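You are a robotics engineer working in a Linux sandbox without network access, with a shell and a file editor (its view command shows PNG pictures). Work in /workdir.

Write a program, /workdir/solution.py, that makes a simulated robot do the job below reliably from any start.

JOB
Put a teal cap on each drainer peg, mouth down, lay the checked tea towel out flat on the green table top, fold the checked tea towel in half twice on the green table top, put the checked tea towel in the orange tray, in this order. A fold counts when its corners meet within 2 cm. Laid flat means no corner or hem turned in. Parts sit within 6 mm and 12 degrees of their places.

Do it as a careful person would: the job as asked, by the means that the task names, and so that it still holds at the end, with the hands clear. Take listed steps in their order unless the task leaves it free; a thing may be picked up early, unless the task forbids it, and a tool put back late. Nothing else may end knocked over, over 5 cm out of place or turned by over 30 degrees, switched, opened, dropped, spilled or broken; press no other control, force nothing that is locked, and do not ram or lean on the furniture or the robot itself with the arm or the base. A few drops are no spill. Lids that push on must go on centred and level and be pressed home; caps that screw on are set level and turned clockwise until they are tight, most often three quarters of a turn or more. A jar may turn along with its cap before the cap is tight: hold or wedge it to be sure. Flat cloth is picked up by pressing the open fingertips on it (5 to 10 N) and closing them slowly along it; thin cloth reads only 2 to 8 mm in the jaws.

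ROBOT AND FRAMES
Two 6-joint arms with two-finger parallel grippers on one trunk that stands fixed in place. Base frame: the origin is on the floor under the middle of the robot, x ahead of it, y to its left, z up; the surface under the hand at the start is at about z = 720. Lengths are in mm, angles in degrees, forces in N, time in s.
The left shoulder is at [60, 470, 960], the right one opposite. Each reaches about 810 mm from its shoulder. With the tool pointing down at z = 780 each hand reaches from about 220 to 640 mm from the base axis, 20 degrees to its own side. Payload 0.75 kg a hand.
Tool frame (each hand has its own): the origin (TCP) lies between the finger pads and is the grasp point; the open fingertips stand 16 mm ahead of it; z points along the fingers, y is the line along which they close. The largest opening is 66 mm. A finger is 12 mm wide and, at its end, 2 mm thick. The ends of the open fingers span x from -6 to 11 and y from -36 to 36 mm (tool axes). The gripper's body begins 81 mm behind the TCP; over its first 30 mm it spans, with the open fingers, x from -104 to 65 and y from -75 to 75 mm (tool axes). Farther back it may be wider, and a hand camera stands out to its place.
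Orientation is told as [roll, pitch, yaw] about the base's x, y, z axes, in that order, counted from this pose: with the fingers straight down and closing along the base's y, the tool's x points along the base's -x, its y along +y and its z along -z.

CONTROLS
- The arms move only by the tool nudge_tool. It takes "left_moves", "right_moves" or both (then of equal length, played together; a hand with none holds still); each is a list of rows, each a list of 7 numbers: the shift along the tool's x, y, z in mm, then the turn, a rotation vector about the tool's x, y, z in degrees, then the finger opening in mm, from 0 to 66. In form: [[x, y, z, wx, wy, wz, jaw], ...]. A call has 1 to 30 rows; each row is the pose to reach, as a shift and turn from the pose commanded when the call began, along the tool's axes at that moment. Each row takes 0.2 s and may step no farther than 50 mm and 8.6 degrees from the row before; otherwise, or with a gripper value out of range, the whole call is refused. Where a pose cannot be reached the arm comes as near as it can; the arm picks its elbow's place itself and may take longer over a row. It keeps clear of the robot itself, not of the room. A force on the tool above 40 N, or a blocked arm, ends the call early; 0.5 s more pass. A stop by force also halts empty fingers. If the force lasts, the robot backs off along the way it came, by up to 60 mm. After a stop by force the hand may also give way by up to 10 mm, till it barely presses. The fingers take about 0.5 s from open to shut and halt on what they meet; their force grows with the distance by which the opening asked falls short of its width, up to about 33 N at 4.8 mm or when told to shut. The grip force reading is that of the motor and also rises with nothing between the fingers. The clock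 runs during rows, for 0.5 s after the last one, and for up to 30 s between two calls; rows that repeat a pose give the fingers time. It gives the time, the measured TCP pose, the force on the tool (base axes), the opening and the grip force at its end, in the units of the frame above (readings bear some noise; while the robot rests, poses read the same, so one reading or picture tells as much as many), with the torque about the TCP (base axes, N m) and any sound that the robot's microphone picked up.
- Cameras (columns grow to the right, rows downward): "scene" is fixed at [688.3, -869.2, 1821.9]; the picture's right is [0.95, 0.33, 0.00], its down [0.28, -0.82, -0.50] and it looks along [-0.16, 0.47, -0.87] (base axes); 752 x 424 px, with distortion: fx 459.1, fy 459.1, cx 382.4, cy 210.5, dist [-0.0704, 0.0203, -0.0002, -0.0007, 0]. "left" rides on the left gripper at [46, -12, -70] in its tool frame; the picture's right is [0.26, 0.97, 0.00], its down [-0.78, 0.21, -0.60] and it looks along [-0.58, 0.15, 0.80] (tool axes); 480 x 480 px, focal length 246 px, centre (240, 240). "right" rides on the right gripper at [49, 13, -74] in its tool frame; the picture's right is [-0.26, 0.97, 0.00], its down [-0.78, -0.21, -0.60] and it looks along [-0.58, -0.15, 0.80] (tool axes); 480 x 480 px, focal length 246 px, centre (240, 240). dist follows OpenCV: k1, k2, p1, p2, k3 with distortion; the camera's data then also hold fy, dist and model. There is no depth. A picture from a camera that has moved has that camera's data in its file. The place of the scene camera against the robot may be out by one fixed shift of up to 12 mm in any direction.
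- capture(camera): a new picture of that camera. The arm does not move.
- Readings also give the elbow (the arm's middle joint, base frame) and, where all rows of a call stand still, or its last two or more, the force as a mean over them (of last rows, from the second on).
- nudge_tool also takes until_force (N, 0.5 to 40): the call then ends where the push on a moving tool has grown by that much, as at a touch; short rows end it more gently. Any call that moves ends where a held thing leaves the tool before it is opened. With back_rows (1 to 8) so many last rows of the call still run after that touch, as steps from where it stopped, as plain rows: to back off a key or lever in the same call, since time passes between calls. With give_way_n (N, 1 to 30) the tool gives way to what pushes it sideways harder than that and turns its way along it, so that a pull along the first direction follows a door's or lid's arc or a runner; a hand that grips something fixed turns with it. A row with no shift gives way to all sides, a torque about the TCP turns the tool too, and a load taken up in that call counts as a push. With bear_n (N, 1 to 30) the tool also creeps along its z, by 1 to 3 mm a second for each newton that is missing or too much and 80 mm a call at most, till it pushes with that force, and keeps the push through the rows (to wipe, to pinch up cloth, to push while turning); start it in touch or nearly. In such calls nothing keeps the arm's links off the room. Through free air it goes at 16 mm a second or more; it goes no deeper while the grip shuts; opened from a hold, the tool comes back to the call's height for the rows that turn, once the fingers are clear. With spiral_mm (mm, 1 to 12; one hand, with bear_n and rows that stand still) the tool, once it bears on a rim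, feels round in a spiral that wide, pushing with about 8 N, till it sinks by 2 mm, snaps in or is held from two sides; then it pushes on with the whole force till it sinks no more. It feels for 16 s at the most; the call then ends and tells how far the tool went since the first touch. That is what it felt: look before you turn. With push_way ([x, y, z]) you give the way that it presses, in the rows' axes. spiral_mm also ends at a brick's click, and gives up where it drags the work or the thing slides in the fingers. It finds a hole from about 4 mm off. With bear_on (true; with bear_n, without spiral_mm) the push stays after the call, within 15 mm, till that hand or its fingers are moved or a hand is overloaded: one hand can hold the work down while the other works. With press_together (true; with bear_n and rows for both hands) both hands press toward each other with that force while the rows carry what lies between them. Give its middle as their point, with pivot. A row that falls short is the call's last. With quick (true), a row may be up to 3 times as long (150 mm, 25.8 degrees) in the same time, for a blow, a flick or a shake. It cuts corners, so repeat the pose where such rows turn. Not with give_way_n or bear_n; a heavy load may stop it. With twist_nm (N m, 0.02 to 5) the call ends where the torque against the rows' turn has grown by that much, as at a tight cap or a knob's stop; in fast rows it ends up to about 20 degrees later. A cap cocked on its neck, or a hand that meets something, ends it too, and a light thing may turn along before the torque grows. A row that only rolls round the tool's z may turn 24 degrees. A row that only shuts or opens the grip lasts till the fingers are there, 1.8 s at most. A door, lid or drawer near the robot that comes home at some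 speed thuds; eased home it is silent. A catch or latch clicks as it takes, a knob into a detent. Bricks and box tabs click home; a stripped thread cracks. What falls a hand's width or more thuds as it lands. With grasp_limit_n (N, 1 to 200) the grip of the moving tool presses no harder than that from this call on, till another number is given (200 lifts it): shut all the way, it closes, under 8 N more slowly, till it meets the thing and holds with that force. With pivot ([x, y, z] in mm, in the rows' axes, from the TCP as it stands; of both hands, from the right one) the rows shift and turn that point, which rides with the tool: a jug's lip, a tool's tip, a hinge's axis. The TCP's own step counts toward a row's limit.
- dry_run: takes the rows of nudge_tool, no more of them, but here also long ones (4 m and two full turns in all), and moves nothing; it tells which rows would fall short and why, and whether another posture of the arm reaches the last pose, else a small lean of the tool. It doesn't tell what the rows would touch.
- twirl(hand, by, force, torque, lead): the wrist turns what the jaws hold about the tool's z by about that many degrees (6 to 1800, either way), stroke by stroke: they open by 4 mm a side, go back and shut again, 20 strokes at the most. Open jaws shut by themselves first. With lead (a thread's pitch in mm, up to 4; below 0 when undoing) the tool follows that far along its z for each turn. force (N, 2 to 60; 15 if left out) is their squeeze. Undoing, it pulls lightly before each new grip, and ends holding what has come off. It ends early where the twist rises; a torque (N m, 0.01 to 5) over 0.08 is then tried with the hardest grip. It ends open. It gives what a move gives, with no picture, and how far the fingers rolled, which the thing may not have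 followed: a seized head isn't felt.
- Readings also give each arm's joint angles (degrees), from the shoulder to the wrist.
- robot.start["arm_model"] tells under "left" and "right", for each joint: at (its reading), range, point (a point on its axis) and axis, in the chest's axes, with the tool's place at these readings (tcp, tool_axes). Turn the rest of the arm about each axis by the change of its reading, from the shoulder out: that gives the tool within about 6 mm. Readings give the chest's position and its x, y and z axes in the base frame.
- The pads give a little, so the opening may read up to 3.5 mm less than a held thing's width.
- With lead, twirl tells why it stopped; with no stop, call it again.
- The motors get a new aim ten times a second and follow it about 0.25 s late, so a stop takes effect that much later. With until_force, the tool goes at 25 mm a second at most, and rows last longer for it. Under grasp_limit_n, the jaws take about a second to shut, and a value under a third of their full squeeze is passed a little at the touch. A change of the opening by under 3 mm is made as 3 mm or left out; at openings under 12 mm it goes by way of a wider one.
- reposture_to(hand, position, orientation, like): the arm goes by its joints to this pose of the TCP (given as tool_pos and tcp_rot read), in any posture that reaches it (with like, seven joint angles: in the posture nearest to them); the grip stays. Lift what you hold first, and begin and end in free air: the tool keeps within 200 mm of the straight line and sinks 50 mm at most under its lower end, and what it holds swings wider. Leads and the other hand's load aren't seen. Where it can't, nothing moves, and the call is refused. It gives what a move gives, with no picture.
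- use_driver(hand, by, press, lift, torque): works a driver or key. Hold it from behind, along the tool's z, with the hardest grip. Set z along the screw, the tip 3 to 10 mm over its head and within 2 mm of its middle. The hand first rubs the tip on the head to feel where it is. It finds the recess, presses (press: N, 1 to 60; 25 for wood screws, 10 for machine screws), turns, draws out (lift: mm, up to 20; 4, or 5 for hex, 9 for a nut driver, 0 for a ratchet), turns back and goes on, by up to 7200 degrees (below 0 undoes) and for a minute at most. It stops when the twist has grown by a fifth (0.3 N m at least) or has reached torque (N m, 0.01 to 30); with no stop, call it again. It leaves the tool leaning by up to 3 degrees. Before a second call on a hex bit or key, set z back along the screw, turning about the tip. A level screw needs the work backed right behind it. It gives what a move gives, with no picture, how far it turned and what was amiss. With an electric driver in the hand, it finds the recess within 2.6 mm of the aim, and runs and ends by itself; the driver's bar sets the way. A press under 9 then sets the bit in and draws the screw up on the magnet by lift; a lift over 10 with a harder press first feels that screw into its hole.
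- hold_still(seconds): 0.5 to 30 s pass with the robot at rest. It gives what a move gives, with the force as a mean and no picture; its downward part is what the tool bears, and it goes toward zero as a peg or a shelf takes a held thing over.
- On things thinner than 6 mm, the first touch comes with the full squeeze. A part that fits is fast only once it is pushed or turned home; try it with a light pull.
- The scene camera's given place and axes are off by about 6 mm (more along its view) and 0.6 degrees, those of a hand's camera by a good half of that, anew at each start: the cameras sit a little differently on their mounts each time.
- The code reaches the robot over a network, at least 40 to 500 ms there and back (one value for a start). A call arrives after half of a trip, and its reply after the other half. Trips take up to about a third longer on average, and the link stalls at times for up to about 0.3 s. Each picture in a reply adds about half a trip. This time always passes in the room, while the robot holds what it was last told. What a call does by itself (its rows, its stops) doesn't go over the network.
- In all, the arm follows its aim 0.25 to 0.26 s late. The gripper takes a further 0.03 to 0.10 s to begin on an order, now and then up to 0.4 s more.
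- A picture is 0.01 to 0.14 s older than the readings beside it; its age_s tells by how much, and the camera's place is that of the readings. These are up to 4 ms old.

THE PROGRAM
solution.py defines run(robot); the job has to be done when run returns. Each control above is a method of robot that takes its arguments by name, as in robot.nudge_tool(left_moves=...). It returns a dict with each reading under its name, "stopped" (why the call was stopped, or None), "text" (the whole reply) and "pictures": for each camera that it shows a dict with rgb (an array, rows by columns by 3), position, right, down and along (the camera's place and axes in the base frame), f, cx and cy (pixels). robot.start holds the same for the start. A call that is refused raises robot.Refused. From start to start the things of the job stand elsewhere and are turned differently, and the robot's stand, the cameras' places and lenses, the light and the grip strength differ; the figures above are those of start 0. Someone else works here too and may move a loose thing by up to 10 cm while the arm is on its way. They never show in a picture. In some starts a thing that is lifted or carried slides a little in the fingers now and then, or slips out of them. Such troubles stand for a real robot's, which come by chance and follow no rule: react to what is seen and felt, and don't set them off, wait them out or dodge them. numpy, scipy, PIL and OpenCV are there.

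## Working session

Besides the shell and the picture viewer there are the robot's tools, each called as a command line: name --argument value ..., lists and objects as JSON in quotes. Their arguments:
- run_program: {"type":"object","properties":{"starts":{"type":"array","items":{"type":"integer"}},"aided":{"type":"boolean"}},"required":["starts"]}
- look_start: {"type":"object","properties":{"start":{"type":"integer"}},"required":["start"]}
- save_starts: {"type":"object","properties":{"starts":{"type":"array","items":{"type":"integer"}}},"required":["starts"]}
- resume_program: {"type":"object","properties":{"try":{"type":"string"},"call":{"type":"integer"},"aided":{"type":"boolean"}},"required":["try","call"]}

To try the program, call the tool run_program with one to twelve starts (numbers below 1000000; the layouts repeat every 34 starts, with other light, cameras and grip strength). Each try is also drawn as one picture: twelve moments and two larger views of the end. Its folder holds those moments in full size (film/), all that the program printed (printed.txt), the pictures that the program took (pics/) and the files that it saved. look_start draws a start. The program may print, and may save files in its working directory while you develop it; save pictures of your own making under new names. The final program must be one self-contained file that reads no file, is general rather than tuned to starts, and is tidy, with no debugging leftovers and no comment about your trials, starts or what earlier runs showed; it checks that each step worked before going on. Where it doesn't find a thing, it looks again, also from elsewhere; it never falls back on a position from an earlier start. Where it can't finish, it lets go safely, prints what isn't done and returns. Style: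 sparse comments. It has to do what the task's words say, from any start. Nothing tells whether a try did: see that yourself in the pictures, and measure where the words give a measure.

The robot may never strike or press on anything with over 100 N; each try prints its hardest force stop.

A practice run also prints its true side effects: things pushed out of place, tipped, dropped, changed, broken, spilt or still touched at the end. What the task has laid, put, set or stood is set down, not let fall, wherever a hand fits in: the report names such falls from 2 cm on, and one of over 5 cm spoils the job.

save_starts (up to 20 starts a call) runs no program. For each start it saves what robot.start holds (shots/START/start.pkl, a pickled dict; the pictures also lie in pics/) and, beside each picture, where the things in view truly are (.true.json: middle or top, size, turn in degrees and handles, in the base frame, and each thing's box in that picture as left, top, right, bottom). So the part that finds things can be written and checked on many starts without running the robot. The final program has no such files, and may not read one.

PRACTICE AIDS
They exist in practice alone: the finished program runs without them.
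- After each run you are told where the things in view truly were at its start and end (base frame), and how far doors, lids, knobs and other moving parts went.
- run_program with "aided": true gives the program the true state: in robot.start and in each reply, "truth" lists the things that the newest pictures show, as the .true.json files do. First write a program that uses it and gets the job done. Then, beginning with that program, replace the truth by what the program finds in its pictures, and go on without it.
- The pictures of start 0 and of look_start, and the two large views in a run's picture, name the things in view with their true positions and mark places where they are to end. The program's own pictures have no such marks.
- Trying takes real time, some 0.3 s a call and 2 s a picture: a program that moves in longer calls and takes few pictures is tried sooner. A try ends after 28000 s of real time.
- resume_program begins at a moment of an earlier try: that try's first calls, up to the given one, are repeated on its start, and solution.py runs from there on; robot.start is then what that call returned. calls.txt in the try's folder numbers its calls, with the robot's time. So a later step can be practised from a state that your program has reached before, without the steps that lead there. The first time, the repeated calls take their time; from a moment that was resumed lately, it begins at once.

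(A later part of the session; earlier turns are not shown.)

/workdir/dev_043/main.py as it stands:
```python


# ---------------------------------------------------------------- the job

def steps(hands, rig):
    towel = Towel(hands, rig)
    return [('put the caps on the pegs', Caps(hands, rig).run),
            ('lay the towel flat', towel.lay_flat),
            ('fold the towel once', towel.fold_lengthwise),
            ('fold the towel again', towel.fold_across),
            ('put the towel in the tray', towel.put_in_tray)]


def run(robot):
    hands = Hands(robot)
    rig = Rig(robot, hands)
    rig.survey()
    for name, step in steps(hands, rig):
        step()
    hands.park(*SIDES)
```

```bash
cd /workdir; ls; ls dev; cat final.sh b.sh; cat dev/fake2.py
```

```text
__pycache__
b.sh
build.sh
dev
dev_043
dev_068
final.sh
last.sh
pics
runs
shots
show.sh
show2.sh
solution.py
start0
v
base0.py
br.py
calib.pkl
calib2.py
calib_study.py
capdbg.py
caps.py
chg.py
cloth.py
cloth_v1.py
clothdbg.py
col.py
core.py
counter.txt
crease.py
creep.py
crop.py
dbg.py
dbg2.py
drag.py
e1.py
e10.py
e11.py
e12.py
e13.py
e14.py
e15.py
e2.py
e3.py
e4.py
e5.py
e6.py
e7.py
e8.py
e9.py
ends.py
fake.py
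fake2.py
fem.py
final_044.py
final_069.py
fing.py
fing2.py
flap.py
flap2.py
flap3.py
flap4.py
fold.py
fold_060.py
fold_v1.py
foot.py
fric.py
fric2.py
g2.py
gaps.py
hemdepth.py
hems.py
holds.txt
hunt.py
hunt2.py
ik.py
ik2.py
lab2.py
land.py
layouts.py
ld.py
lookouts.py
main.py
mont.py
moved.py
nearc.py
packview.py
pegdbg.py
pics.py
posefit.py
posefit2.py
posefit3.py
prev.py
prof.py
putdbg.py
rel.py
resume.txt
s308.py
shadow.py
shadow2.py
slack.py
snap.py
snap1.py
snap2.py
state.py
states
strip.py
sw.py
sw2.py
tab.py
tab2.py
tab3.py
tab4.py
topview.py
tr.py
trace_pics.py
traces.py
variants.txt
vis.py
x10.py
x11.py
x12.py
x13.py
x14.py
x15.py
x2.py
x3.py
x4.py
x5.py
x6.py
x7.py
x8.py
x9.py
#!/bin/bash
cd /workdir/dev; cat core.py caps.py cloth.py fold.py main.py | grep -v '^ *peek(' > ../solution.py; python3 -m py_compile ../solution.py; python3 -m pyflakes ../solution.py; wc -l ../solution.py; date
#!/bin/bash
cd /workdir; ./build.sh core.py caps.py cloth.py fold.py main.py dbg.py dbg2.py "$@" && python3 -m pyflakes solution.py 2>/dev/null | grep -v "redefinition\|imported but" | head
# offline kinematic test of fold_across + put_in_tray with ideal perception. usage: fake2.py TRY [angle]
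import sys, os, runpy, numpy as np, pickle, traceback
base = sys.argv[1]; ang = float(sys.argv[2]) if len(sys.argv) > 2 else 8
d = '/tmp/fake_start' + base.split('start')[-1]; os.makedirs(d, exist_ok=True); os.chdir(d); os.system('rm -f *.txt *.jpg')
G = {}; exec(compile(open('/workdir/solution.py').read(), 'solution.py', 'exec'), G)
R = G['load_rec']('/workdir/runs/%s/rec.pkl' % base)
class Fake:
    Refused = RuntimeError
    def __init__(s):
        s.old = R[:20]; s.start = R[0][2]; s.t = 0
        s.arms = {k: G['Arm'](k, s.start) for k in G['SIDES']}
        s.last = dict([r[2] for r in s.old if 'left_width' in r[2]][-1])
        for a in s.arms.values(): a.read(s.last)
        s.lo = {k: np.full(6, 999.) for k in s.arms}; s.hi = {k: np.full(6, -999.) for k in s.arms}
    def capture(s, camera): return [r[2] for r in s.old if r[1].get('camera') == camera][-1]
    def nudge_tool(s, **k):
        for side, a in s.arms.items():
            if side + '_moves' in k:
                T0 = a.chain(a.q)[0]; prev = np.zeros(6); assert len(k[side + '_moves']) <= 30; n = len(k[side + '_moves'])
                for r in k[side + '_moves']:
                    assert np.linalg.norm(np.array(r[:3]) - prev[:3]) <= 50 and 0 <= r[6] <= 66, r
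                    assert np.linalg.norm(G['rotvec'](G['turn'](prev[3:6]).T @ G['turn'](r[3:6]))) <= 8.6, r
                    prev = np.array(r[:6]); q0 = a.q; a.q = a.solve(T0 @ G['nudged'](r), a.q, True)
                    if np.abs(a.q - q0).max() > 22: print('fast joint', side, q0.round(), a.q.round())
                    s.lo[side] = np.minimum(s.lo[side], a.q); s.hi[side] = np.maximum(s.hi[side], a.q)
                s.last[side + '_joint angles'] = np.insert(a.q, 2, 0); s.last[side + '_tool_pos'] = a.chain(a.q)[0][:3, 3]; s.last[side + '_width'] = max(r[6], 2.3)
        s.t += .2 * n + .7; s.last['stopped'] = None; s.last['text'] = ''
        return dict(s.last)
F = Fake(); spy = G['Spy'](F); G['SPY'].append(spy); H = G['Hands'](spy); rig = G['Rig'](spy, H)
cache = '/tmp/cal_%s.pkl' % base
if os.path.exists(cache):
    x, rig.tray = pickle.load(open(cache, 'rb')); rig.unpack(x); spy.n = 19
    for a in H.arms.values(): a.read(F.last); a.aim = a.q.copy()
else:
    rig.survey(); pickle.dump((rig.packed(), rig.tray), open(cache, 'wb'))
tw = G['Towel'](H, rig); rect = G['rectangle']; tw.beside = tw.free_y() - 325; rig.tray_in_place = lambda v: True
class C:
    def __init__(s, p): s.p = np.array(p, float); s.p[2] = (s.p[2] + 60) % 180 - 60; s.points = s.p[None, :2]
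    def fit(s, size): return s.p.copy()
    def change(s, o): return 0
state = [C([400, tw.beside + 325, 90])]
def inspect(self, *a):
    x, y = np.clip(state[0].p[0] - 60, 320, 480), state[0].p[1]
    H.follow({s: [H[s].eased(G['pose'](p, 0, -10))] for s, p in (('left', [x, y + 140, 900]), ('right', [x, min(y - 140, -60), 900]))}, 40); return state[0]
T = G['Towel']; T.inspect = inspect; T.glance = lambda s: state[0]
sw = T.swivel
def swivel(self, cloth, place, goal, *a):
    sw(self, cloth, place, goal, *a); state[0] = C(goal + [0, 0, ang - 8])
T.swivel = swivel
def outline(self, size, cloth=None):
    p = state[0].p; a = G['wrap'](p[2], 90); return state[0], rect([*p[:2], a], size if abs(p[2]) < 45 else size[::-1])
T.outline = outline
class CC:
    def __init__(s, *a): pass
    def corner_near(s, g, d, w): return g
    def edge(s, p, w): return p + 40 * w
G['Cloth'] = CC; rig.look = lambda k: None; G['peek'] = lambda *a: None; T.flap = lambda *a: 29.
try:
    state[0] = C([400, tw.beside + 325, 90]); tw.fold_across(); print('t', F.t); state[0] = C([440, 55, -20 + ang - 8]); tw.draw_into_tray(); print('t', F.t)
except Exception: print(traceback.format_exc()[-700:])
for k in F.lo: print(k, F.lo[k].round(), F.hi[k].round())

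if len(sys.argv) > 3:
    old = H.send; cnt = [0, 0]
    def send(*a, **k):
        r = old(*a, **k); cnt[0] += 1
        if cnt[0] == cnt[1]: raise G['Trouble']('test')
        if cnt[0] > cnt[1] > 0: low.append(min(min(x.tip()[2, 3], G['apply'](x.tip(), G['BODY'])[:, 2].min()) for x in H.arms.values()) - 720)
        return r
    H.send = send
    for k in range(2, 75, 2):
        cnt[:] = 0, k; low = []; tw.left.floor = tw.right.floor = 725.; state[0] = C([400, tw.beside + 325, 90])
        try: tw.fold_across(); state[0] = C([440, 55, -20]); tw.draw_into_tray(); break
        except G['Trouble'] as e: pass
        res = [G['attempt'](a) for a in (H.set_down, H.back_out, H.unwind)]
        print(k, res, np.round(low), [int(np.linalg.norm(x.tip()[:3, 3] - x.parked[:3, 3])) for x in H.arms.values()])
```

```bash
cd /workdir; cat dev/fold.py dev/main.py
```

```text
    def close_up(self, sides, z):
        return Cloth(self.look(*sides), self.rig, z, 0)

    def lay_out_strip(self):
        """Turns the strip so that both hands can point at its near end from the sides; gives its corners."""
        goal = np.array([527., 22., -18.])
        for _ in range(6):
            cloth = self.inspect()
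            place = cloth.fit(STRIP)
            place[2] = wrap(place[2] + 60, 180) - 60
            if (np.abs(place - goal) < [20, 25, 7]).all():
                return self.outline(STRIP, cloth)[1]
            if abs(place[2]) > 45:
                self.swivel(cloth, np.r_[place[:2], place[2] % 180], goal + [-5, 0, 180], (130, -40), .3)
            else:
                self.swivel(cloth, place, goal, (130, 40))
        raise Trouble('the folded towel does not slide into place')

    def lead(self, legs):
        """Runs both hands through legs of poses, taking out after each leg what the left one has strayed."""
        stray = np.zeros(3)
        for left, right in legs:
            if not self.hands.drag({'left': [shifted(T, -stray) for T in left], 'right': right}, dict.fromkeys(SIDES, 0)):
                raise Trouble('a finger has caught on the table')
            stray += .6 * (self.hands['left'].tip()[:3, 3] - left[-1][:3, 3])
            peek('lead', self.left, left[-1])

    def trace_hem(self, bend, corner, spot, u):
        """The right hand raises the crease; the left lower finger enters under the end and runs along it to the spot."""
        left, right, n = self.left, self.right, across(u)
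        crease = right.arm.tip()[:2, 3]

        def tent(t):
            return right.at(crease + t * (12 * n + 8 * u), 17 + 36 * t, right.way(crease, n, 12 + 6 * t), 36 - 21 * t)

        def on_end(c, a):
            return bend + c * unit(corner - bend) + a * u

        def stance(p, askew):
            way = heading(bearing(-n) + askew * wrap(bearing(left.way(p, u)) - bearing(-n)))
            return way, 37, 20 * askew, 66

        c, d = 48, 22
        outside = on_end(c + 12, -22)
        self.hands.follow({'right': [tent(0), tent(1)]}, 10)
        self.hands.move('left', left.at(outside + 30 * n, 90, left.way(outside, u, 25), 50, 0, 66), jaw=66)
        left.feel_table(outside, *stance(outside, 1))
        self.hands.move('left', left.at(outside, 8, *stance(outside, 1)), 4)
        peek('raised', left)
        stops = np.array([[*outside, 8, 1, 1], [*on_end(c + 6, -8), 2.5, 1, 1], [*on_end(c, 13), 2.5, 1, 1],
                          [*on_end(c + 30, d), 3, 1, 1], [*on_end(norm(corner - bend) - 45, d + 3), 4, .6, 1],
                          [*spot - 8 * n, 4, 0, .4], [*spot, 3, 0, 0]])
        legs = [np.linspace(a, b, 6 + 3 * (b[4] < 1))[1:] for a, b in zip(stops, stops[1:])]
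        self.lead([([left.at(s[:2], s[2], *stance(s[:2], s[4])) for s in leg], [tent(s[3]) for s in leg]) for leg in legs])
        return left.clamp(spot, 3, 9, -n, 37)

    def carry(self, holds, u, stops, step):
        """Moves both hands, pointing at each other, through stops: (along, height, slope, flip)."""
        self.hands.follow({hand.side: [hand.at(p + a * u, h, hand.way(p + a * u, hand.sign * across(u), 18), slope,
                                               min(flip, 174 - 4 * hand.sign)) for a, h, slope, flip in stops]
                           for hand, p in zip((self.left, self.right), holds)}, step)

    def release(self, holds, u):
        """Each hand in turn lowers its hold, opens a little and draws its fingers out, the left one under the corner."""
        for hand, spot, height, askew in ((self.right, holds[1], 21, 0), (self.left, holds[0], 13, .9)):
            way, flipped = hand.sign * across(u), hand.arm.tip()[:2, 0] @ u > 0
            stance = hand.way(spot, way, 18), 41 - 3 * hand.sign, (174 - 4 * hand.sign) * flipped
            self.hands.move(hand.side, hand.at(spot, height, *stance), 8, settle=1.2 if hand is self.left else 0)
            peek('down', hand)
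            self.hands.set_jaws({hand.side: 14}, 3)
            peek('open', hand)
            self.hands.follow({hand.side: [hand.at(spot - out * way + askew * flipped * on * u, height + up, *stance)
                                           for out, on, up in ((28, 28, 2), (52, 36, 55))]}, 10)
        peek('laid', self.left)

    def withdraw(self, centre, stances):
        self.hands.follow({hand.side: [hand.at(centre - [40, 170 * hand.sign], 180, heading(90 * hand.sign), slope, flip)
                                       for slope, flip in stances] for hand in (self.left, self.right)})

    def take_end(self):
        """Takes the strip's near end at both sides; gives the holds, the end's two corners, the strip's way and the flap."""
        misses = 0
        for _ in range(5):
            corners = self.lay_out_strip()
            u = unit(corners[1] - corners[0] + corners[2] - corners[3])
            n = across(u)
            self.hands.follow({hand.side: [hand.at(p + 55 * (u - hand.sign * n), 130, heading(90 * hand.sign), 65)]
                               for hand, p in ((self.left, corners[3]), (self.right, corners[0]))},
                              jaws=dict.fromkeys(SIDES, 66))
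            hems, tube = self.close_up(['left'], 724), self.close_up(['right'], 727)
            corner, bend = hems.corner_near(corners[3], n - u, 25), tube.corner_near(corners[0], -n - u, 25)
            peek('found', self, corner, bend, u)
            if corner is None or bend is None:
                continue
            crease = tube.edge(bend + (30 + 5 * misses) * u + 40 * n, -n)
            way = self.right.way(crease, n, 12)
            if self.right.scoop(crease, way, 12 + 2 * misses, 13, 35, 44, 0 if misses else 2) <= 1:
                self.right.let_go(crease, way)
                misses += 1
                continue
            peek('crease', self.right)
            width = self.trace_hem(bend, corner, hems.edge(corner + 35 * u - 40 * n, n) - 23 * n, u)
            peek('clamped', self.left)
            holds = np.array([self.hands[s].tip()[:2, 3] for s in SIDES]) + [0 * n, 6 * n]
            self.carry(holds, u, [(0, 48, 38, 0)], 12)
            flap = self.flap() if width > 1 else 0
            if flap > 18:
                return holds, corner, bend, u, flap
            self.release(holds, u)
        raise Trouble('the end of the folded towel cannot be taken')

    def flap(self):
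        """How far the corner stands out beside the left fingers; 0 if a layer has stayed on the table."""
        view, tip = self.look('left')[0], self.left.arm.tip()
        eye = apply(np.linalg.inv(tip), view.T[:3, 3])
        rays = view.rays(pixels(morph(view.pale & ~view.hidden, cv2.MORPH_OPEN, 1))) @ tip[:3, :3]
        points = (eye + rays * (-22 - eye[2]) / rays[:, 2:])[:, :2]
        points = points[(np.abs(points - [28, 4]) < 22).all(1)]
        peek('lifted', self.left, view, points[points[:, 1] > points[:, 1].max() - .5, 0].mean() if len(points) and points[:, 1].max() < 19 else None)
        if not len(points) or points[:, 1].max() > 19:
            return 0
        return points[points[:, 1] > points[:, 1].max() - .5, 0].mean()

    def fold_across(self):
        """Carries the near end up, which draws the far end in, then over and down onto the far end."""
        holds, corner, bend, u, flap = self.take_end()
        n = across(u)
        back = (270 - holds[:, 0].min()) / u[0]
        self.carry(holds, u, [(max(back, 0) + 8, 130, 22, 45), (back, 285, 15, 85)], 20)
        self.check_hold(SIDES)
        far = corner + (back + 272) * u + 19 * n
        for stops in ([(20, 185, 15, 100), (80, 145, 22, 112), (140, 100, 26, 120)], [(165, 88, 26, 122)]):
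            self.carry(holds + back * u, u, stops, 20)
            seen = self.close_up(SIDES, 724)
            found = seen.corner_near(far, u + n, 50)
            end = None if found is None else seen.corner_near(found - 152 * n - 3 * u, u - n, 20)
            if end is not None:
                break
        peek('high', self, far, found, end)
        far = far if found is None else found
        along, apart = (holds[1] - corner) @ u, (holds[0] - holds[1]) @ n
        peek('mirror', self, along, (holds[0] - corner) @ u, apart)
        u = -heading(bearing(bend - corner) + bearing(-152 * n - 4 * u if end is None else end - far) - bearing(u))
        inside = 38 - flap / 4 + np.array([0, apart - 2])
        self.land(far - np.outer([6.3 + .8 * flap, along - 1], u) - np.outer(inside, across(u)), u, far)

    def land(self, holds, u, far):
        """Lowers the carried end onto the far one, aiming anew at that one's corner from close by."""
        for stop in ((-16, 70, 37, 178), (-5, 34, 42, 178)):
            self.carry(holds, u, [stop], 12)
            found = self.close_up(['left'], 722.5).corner_near(far, u + across(u), 35)
            peek('low', self, far, found, u)
            if found is not None:
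                holds, far = holds + found - far, found
        self.carry(holds, u, [(-2, 21, 42, 178)], 8)
        self.release(holds, u)
        self.withdraw(holds.mean(0), ((40, 150), (60, 100), (70, 50), (70, 0)))
        self.middle = holds.mean(0) - 60 * u

    def fold_again(self):
        if self.folds() == 1:
            self.fold_across()
        if self.folds() != 2:
            raise Trouble('the second fold has not come out')

    def take_packet(self):
        """Turns the folded towel's crease toward the tray and takes it there with the right hand."""
        goal, climb = np.array([518., 90., 75.]), 2.5
        for _ in range(6):
            cloth = self.inspect()
            place = cloth.fit(PACKET)
            place[2] = wrap(place[2] - 45, 180) + 45
            if (np.abs(place - goal) > [30, 25, 13]).any():
                self.swivel(cloth, place, goal, (75, 40))
                continue
            v = heading(place[2])
            spot = place[:2] - PACKET[0] / 2 * v
            self.hands.park('left')
            self.hands.move('right', self.right.at(spot - 50 * v + 20 * across(v), 110, v, 60), jaw=66)
            crease = self.close_up(['right'], 732).edge(spot + 40 * v, -v)
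            peek('packet', self, crease - spot, v)
            if norm(crease - spot) > 20:
                continue
            if self.right.scoop(crease, v, 20, 19, 28, 66, climb) > 2:
                return v
            self.right.let_go(crease, v)
            climb = 0
        raise Trouble('the folded towel cannot be taken')

    def draw_into_tray(self):
        """Draws the folded towel by its crease over the rim and along the tray."""
        v, right = self.take_packet(), self.right
        peek('taken', right)
        scene = self.look('scene')
        if not self.rig.tray_in_place(scene) and not self.rig.locate_tray(scene):
            raise Trouble('the tray is not in sight')
        start, centre, y = right.arm.tip()[:2, 3], self.rig.tray[:2], heading(self.rig.tray[2] % 180)
        aside = (centre - start - 200 * v) @ across(y) * across(y)
        self.hands.move('right', right.at(start - 12 * v, 48, v, 40), 15)
        self.check_hold(['right'])
        self.hands.follow({'right': [right.at(centre + a * y + k * aside, 100, y, slope)
                                     for a, k, slope in ((170, 1 / 4, 50), (60, 1 / 8, 52))]}, 15)
        peek('rim', right)
        self.hands.follow({'right': [right.at(centre + a * y, h, y, slope)
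                                     for a, h, slope in ((-30, 80, 52), (-80, 40, 55), (-112, 20, 58))]}, 12)
        peek('in', right)
        jaws = [8, 16, 24, 30]
        opening = [right.at(centre - 112 * y, 20, y, 58, 0, w) for w in jaws]
        self.hands.drag({'right': opening}, {'right': 0}, {'right': jaws})
        self.hands.follow({'right': [right.at(centre - a * y, h, y, slope, 0, 30)
                                     for a, h, slope in ((131, 32, 62), (145, 65, 62), (150, 130, 70))]}, 10)

    def in_tray(self):
        """Looks down on the tray; gives the share of the folded towel that lies in it, and whether none hangs out."""
        views = []
        for offset, z in (([-120, 0], 930), ([-140, 90], 1000), ([-140, -90], 1000)):
            self.hands.move('right', self.right.arm.eased(pose([*self.rig.tray[:2] + offset, z], 0, -5)), 40, 66)
            views += self.look('right', 'scene')
            if self.rig.tray_in_place(views) or self.rig.locate_tray(views):
                cloth = Cloth(views, self.rig, 735.)
                inside = depth_inside(cloth.points, rectangle(self.rig.tray, TRAY_SIZE)) > -15
                return inside.sum() * cloth.plan.step ** 2 / PACKET.prod(), inside.all()
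        raise Trouble('the tray is not in sight')

    def put_away(self):
        share, whole = self.in_tray()
        if share < .02:
            self.draw_into_tray()
            share, whole = self.in_tray()
            peek('end', self.right, share, whole)
        if share < .6 or not whole:
            raise Trouble('the towel does not lie in the tray')


# ---------------------------------------------------------------- the job

def steps(hands, rig):
    caps, towel = Caps(hands, rig), Towel(hands, rig)
    return [('find the table, the drainer and the tray', rig.survey),
            ('put a cap on each peg', caps.run),
            ('lay the towel flat', towel.lay_flat),
            ('fold the towel in half', towel.fold_once),
            ('fold it in half again', towel.fold_again),
            ('put it in the tray', towel.put_away),
            ('see that the caps are still on', caps.run),
            ('bring the hands clear', lambda: hands.park(*SIDES))]


def attempt(action):
    """Gives what kept the action from its end, or None."""
    try:
        action()
    except Exception as trouble:
        peek('trouble', trouble)
        return trouble
    return None


def run(robot):
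    hands = Hands(robot)
    todo = steps(hands, Rig(robot, hands))
    for i, (_, step) in enumerate(todo):
        for _ in range(3):
            trouble = attempt(step)
            if trouble is None:
                break
            for action in (hands.set_down, hands.back_out, hands.unwind):
                attempt(action)
        else:
            print('Not done: %s (%s).' % ('; '.join(name for name, _ in todo[i:]), trouble))
            return
    print('The job is done.')
```

```bash
cd /workdir; export OMP_NUM_THREADS=1; sed -i 's/rig.look = lambda k: None/rig.look = lambda k, learn=False: None/; s/    def corner_near(s, g, d, w): return g/    def corner_near(s, g, d, w): return g\n    def change(s, o): return 0/' dev/fake2.py; ./b.sh x11.py; python3 dev/fake2.py 040_start1 8; cat dev/traces.py | head -60; cat dev/x11.py
```

```text
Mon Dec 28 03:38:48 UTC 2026
fast joint right [ 53.  26. 113.  77.  17.  -7.] [ 54.  28. 115. 109.  16. -35.]
t 104.49999999999997
t 160.09999999999997
left [ 10.  -9.  50.   1.  23. -66.] [ 54.  63. 133. 158.  90. 159.]
right [ -15.   13.   47.  -10.   16. -107.] [ 58.  66. 118. 156.  92. 142.]
trace(Rig, 'locate_tray', lambda s, a, r: fmt(s.tray - s.table))
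trace(Caps, 'take_stock', lambda s, a, r: (r[0], len(r[1]), truth_line('caps')) if len(r[0]) in (0, ) or len(r[0]) != len(r[1]) else None)
trace(Caps, 'pick', lambda s, a, r: None if r else (r, s.arm.width, truth_line('caps')))
def show_held(s, a, r):
    c = min((t for t in SPY[0].truth or [] if 'bottle' in t['name']), key=lambda t: norm(t['centre'] - s.arm.tip()[:3, 3]), default=None)
    s.heldlog = getattr(s, 'heldlog', []) + [(round(r[0, 3], 1), c and c['tilt'])]
    return None
trace(Caps, 'held', show_held)
def show_put(s, a, r):
    h, s.heldlog = getattr(s, 'heldlog', []), []
    return None if len(h) == 1 and abs(h[0][0]) < 3 and (h[0][1] or 0) < 3 and s.arm.width > 40 else str(h).replace('np.float64', '')
trace(Caps, 'put', show_put)
trace(Towel, 'inspect', snap_cloth)
trace(Cloth, 'change', lambda s, a, r: r if r > 100 else None)
trace(Towel, 'pinch', lambda s, a, r: [(s.hands[k].width, s.hands.pressed[k]) for k, T in a[0].items()])
old_follow = Hands.follow
def new_follow(self, paths, step=30., jaws=None, settle=0.):
    n0 = SPY[0].n; old_follow(self, paths, step, jaws, settle)
    if step <= 8 and list(paths) == ['right'] and norm(self['right'].tip()[:2, 3] - self['right'].goal[:2, 3]) > 3:
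        a = self['right']; log('      f', SPY[0].n, 'calls', SPY[0].n - n0, 'z', ri(a.goal[2, 3]), 'miss', fmt(a.tip()[:3, 3] - a.goal[:3, 3]), 'Fz', a.force[2])
Hands.follow = new_follow

FIRST = 0
trace(Towel, 'smooth', lambda s, a, r: (int(a[2]), ri(a[3])))
old_press = Hands.press
def new_press(self, goals, force):
    r = old_press(self, goals, force); self.pressed = {s: ri(self[s].tip()[:3, 3] - T[:3, 3]) + [round(self[s].force[2])] for s, T in goals.items()}; return r
Hands.press = new_press
LAST = 9

trace(Towel, 'folds', lambda s, a, r: str(r))
trace(Rig, 'tray_in_place', lambda s, a, r: None if r else 'TRAY MOVED')
trace(Rig, 'calibrate', lambda s, a, r: fmt(np.array(r) * 10))

VARIANTS = eval(open('/workdir/dev/variants.txt').read())
V = dict(k=-1); V.update(VARIANTS.get(START, {}))
SHOTS = []; S = {}
def shot(cam, at=None, r=80, v=None):
    v = v or S['rig'].look(cam); im = v.rgb
    if at is not None:
        u, w = np.clip(v.project(np.array(at, float)).astype(int), 0, im.shape[1::-1]); im = cv2.copyMakeBorder(im, 200, 200, 200, 200, 0)[w + 200 - r:w + 200 + r, u + 200 - r:u + 200 + r]
    SHOTS.append(cv2.resize(np.clip(im * (85 / v.felt_bright), 0, 255).astype(np.uint8), (240, 240), interpolation=cv2.INTER_CUBIC if at is not None else cv2.INTER_AREA))
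    save('strip', np.hstack(SHOTS))
def tc():
    t = SPY[0].towel()
    return np.array(t['own_corners']) + [*S['rig'].board[:2] - SPY[0].board, -720] if t else np.zeros((4, 3))
def rel(P, o, u): return None if P is None else ri((np.array(P)[..., :2] - o[:2]) @ np.array([u, across(u)]).T)
def near(): C = tc()[S['i'][:2]]; return [a + [round(z)] for a, z in zip(rel(C, S['o'], S['u']), C[:, 2])]
def stack(u): C = tc()[S['i']]; return [a + [round(z)] for a, z in zip(rel(C, C[3], u), C[:, 2])][:3]
def peek(tag, who, *a):
    if tag == 'force':
        who.force = np.array(a[0].get(who.side + '_mean force', a[0][who.side + '_ft_force']))
    elif tag == 'trouble':
        log('TROUBLE', SPY[0].n, ' | '.join(l.strip() for l in traceback.format_exc().split('\n') if l.strip().startswith('File') or not l.startswith(' '))[-330:].replace('File "solution.py", ', ''))
    elif tag == 'found':
        S['rig'] = who.rig; C = tc(); S['u'] = a[2]; S['i'] = np.argsort(C[:, :2] @ a[2]); S['o'] = C[S['i'][0]]; S['stage'] = 1
        log('FOUND', VARIANTS.get(START), 'theta', ri(bearing(a[2])), 'corner', rel(a[0], S['o'], a[2]), 'bend', rel(a[1], S['o'], a[2]), near())
    elif tag == 'scoop':
        T = who.arm.tip(); shot(who.side, apply(T, [0, who.arm.width / 2 * -np.sign(T[2, 1]), 0]), 90)
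        log('  scoop floor', round(who.floor - 720, 1), 'miss', fmt(T[:3, 3] - a[0][:3, 3]), 'F', ri(who.arm.force), near() if S['stage'] == 1 else stack(S['u']))
    elif tag == 'lead':
        S.setdefault('L', []).append(ri(who.arm.tip()[:3, 3] - a[0][:3, 3]))
        if len(S['L']) in (2, 3, 4, 6): shot('left', who.arm.tip()[:3, 3], 170)
        if len(S['L']) == 6: log('  lead', S.pop('L')[:3], near())
    elif tag in ('crease', 'raised', 'clamped'):
        shot(who.side, who.arm.tip()[:3, 3], 170); log(' ', tag, near(), who.arm.width)
    elif tag == 'lifted':
        shot('left', v=a[0]); T = who.arm.tip(); log(' ', tag, near(), 'flap', a[1] and round(a[1], 1), ri((tc()[S['i'][0]] + [0, 0, 720] - T[:3, 3]) @ T[:3, :3]), SPY[0].n)
    elif tag == 'mirror':
        log('  mirror', fmt(a), V)
    elif tag == 'high':
        true = tc()[S['i'][3]]; log('  high guess', rel(a[0], true, S['u']), 'found', rel(a[1], true, S['u']), 'end', rel(a[2], true, S['u']))
    elif tag == 'low':
        true = tc()[S['i'][3]]; S['u'] = a[2]; log('  low was', rel(a[0], true, S['u']), 'found', rel(a[1], true, S['u']), 'u', ri(bearing(a[2])))
    elif tag in ('down', 'open', 'laid'):
        if who.side == 'right': return
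        shot('left'); T = who.arm.tip(); log(' ', tag, stack(S['u']), *(['tip', rel(T[:2, 3], tc()[S['i'][3]], S['u']), 'swing', ri(bearing(T[:2, 0]) - bearing(S['u']))] if tag == 'down' else []))
    elif tag == 'packet':
        S['stage'] = 2; S['u'] = a[1]; log('PACKET', ri(a[0]), ri(bearing(a[1])), stack(a[1]))
    else:
        shot('right'); S['u'] = heading(90) if tag != 'taken' else S['u']; log(' ', tag, stack(S['u']), who.arm.width, ri(tc()[:, :2].mean(0) - S['rig'].tray[:2]), *a)
```

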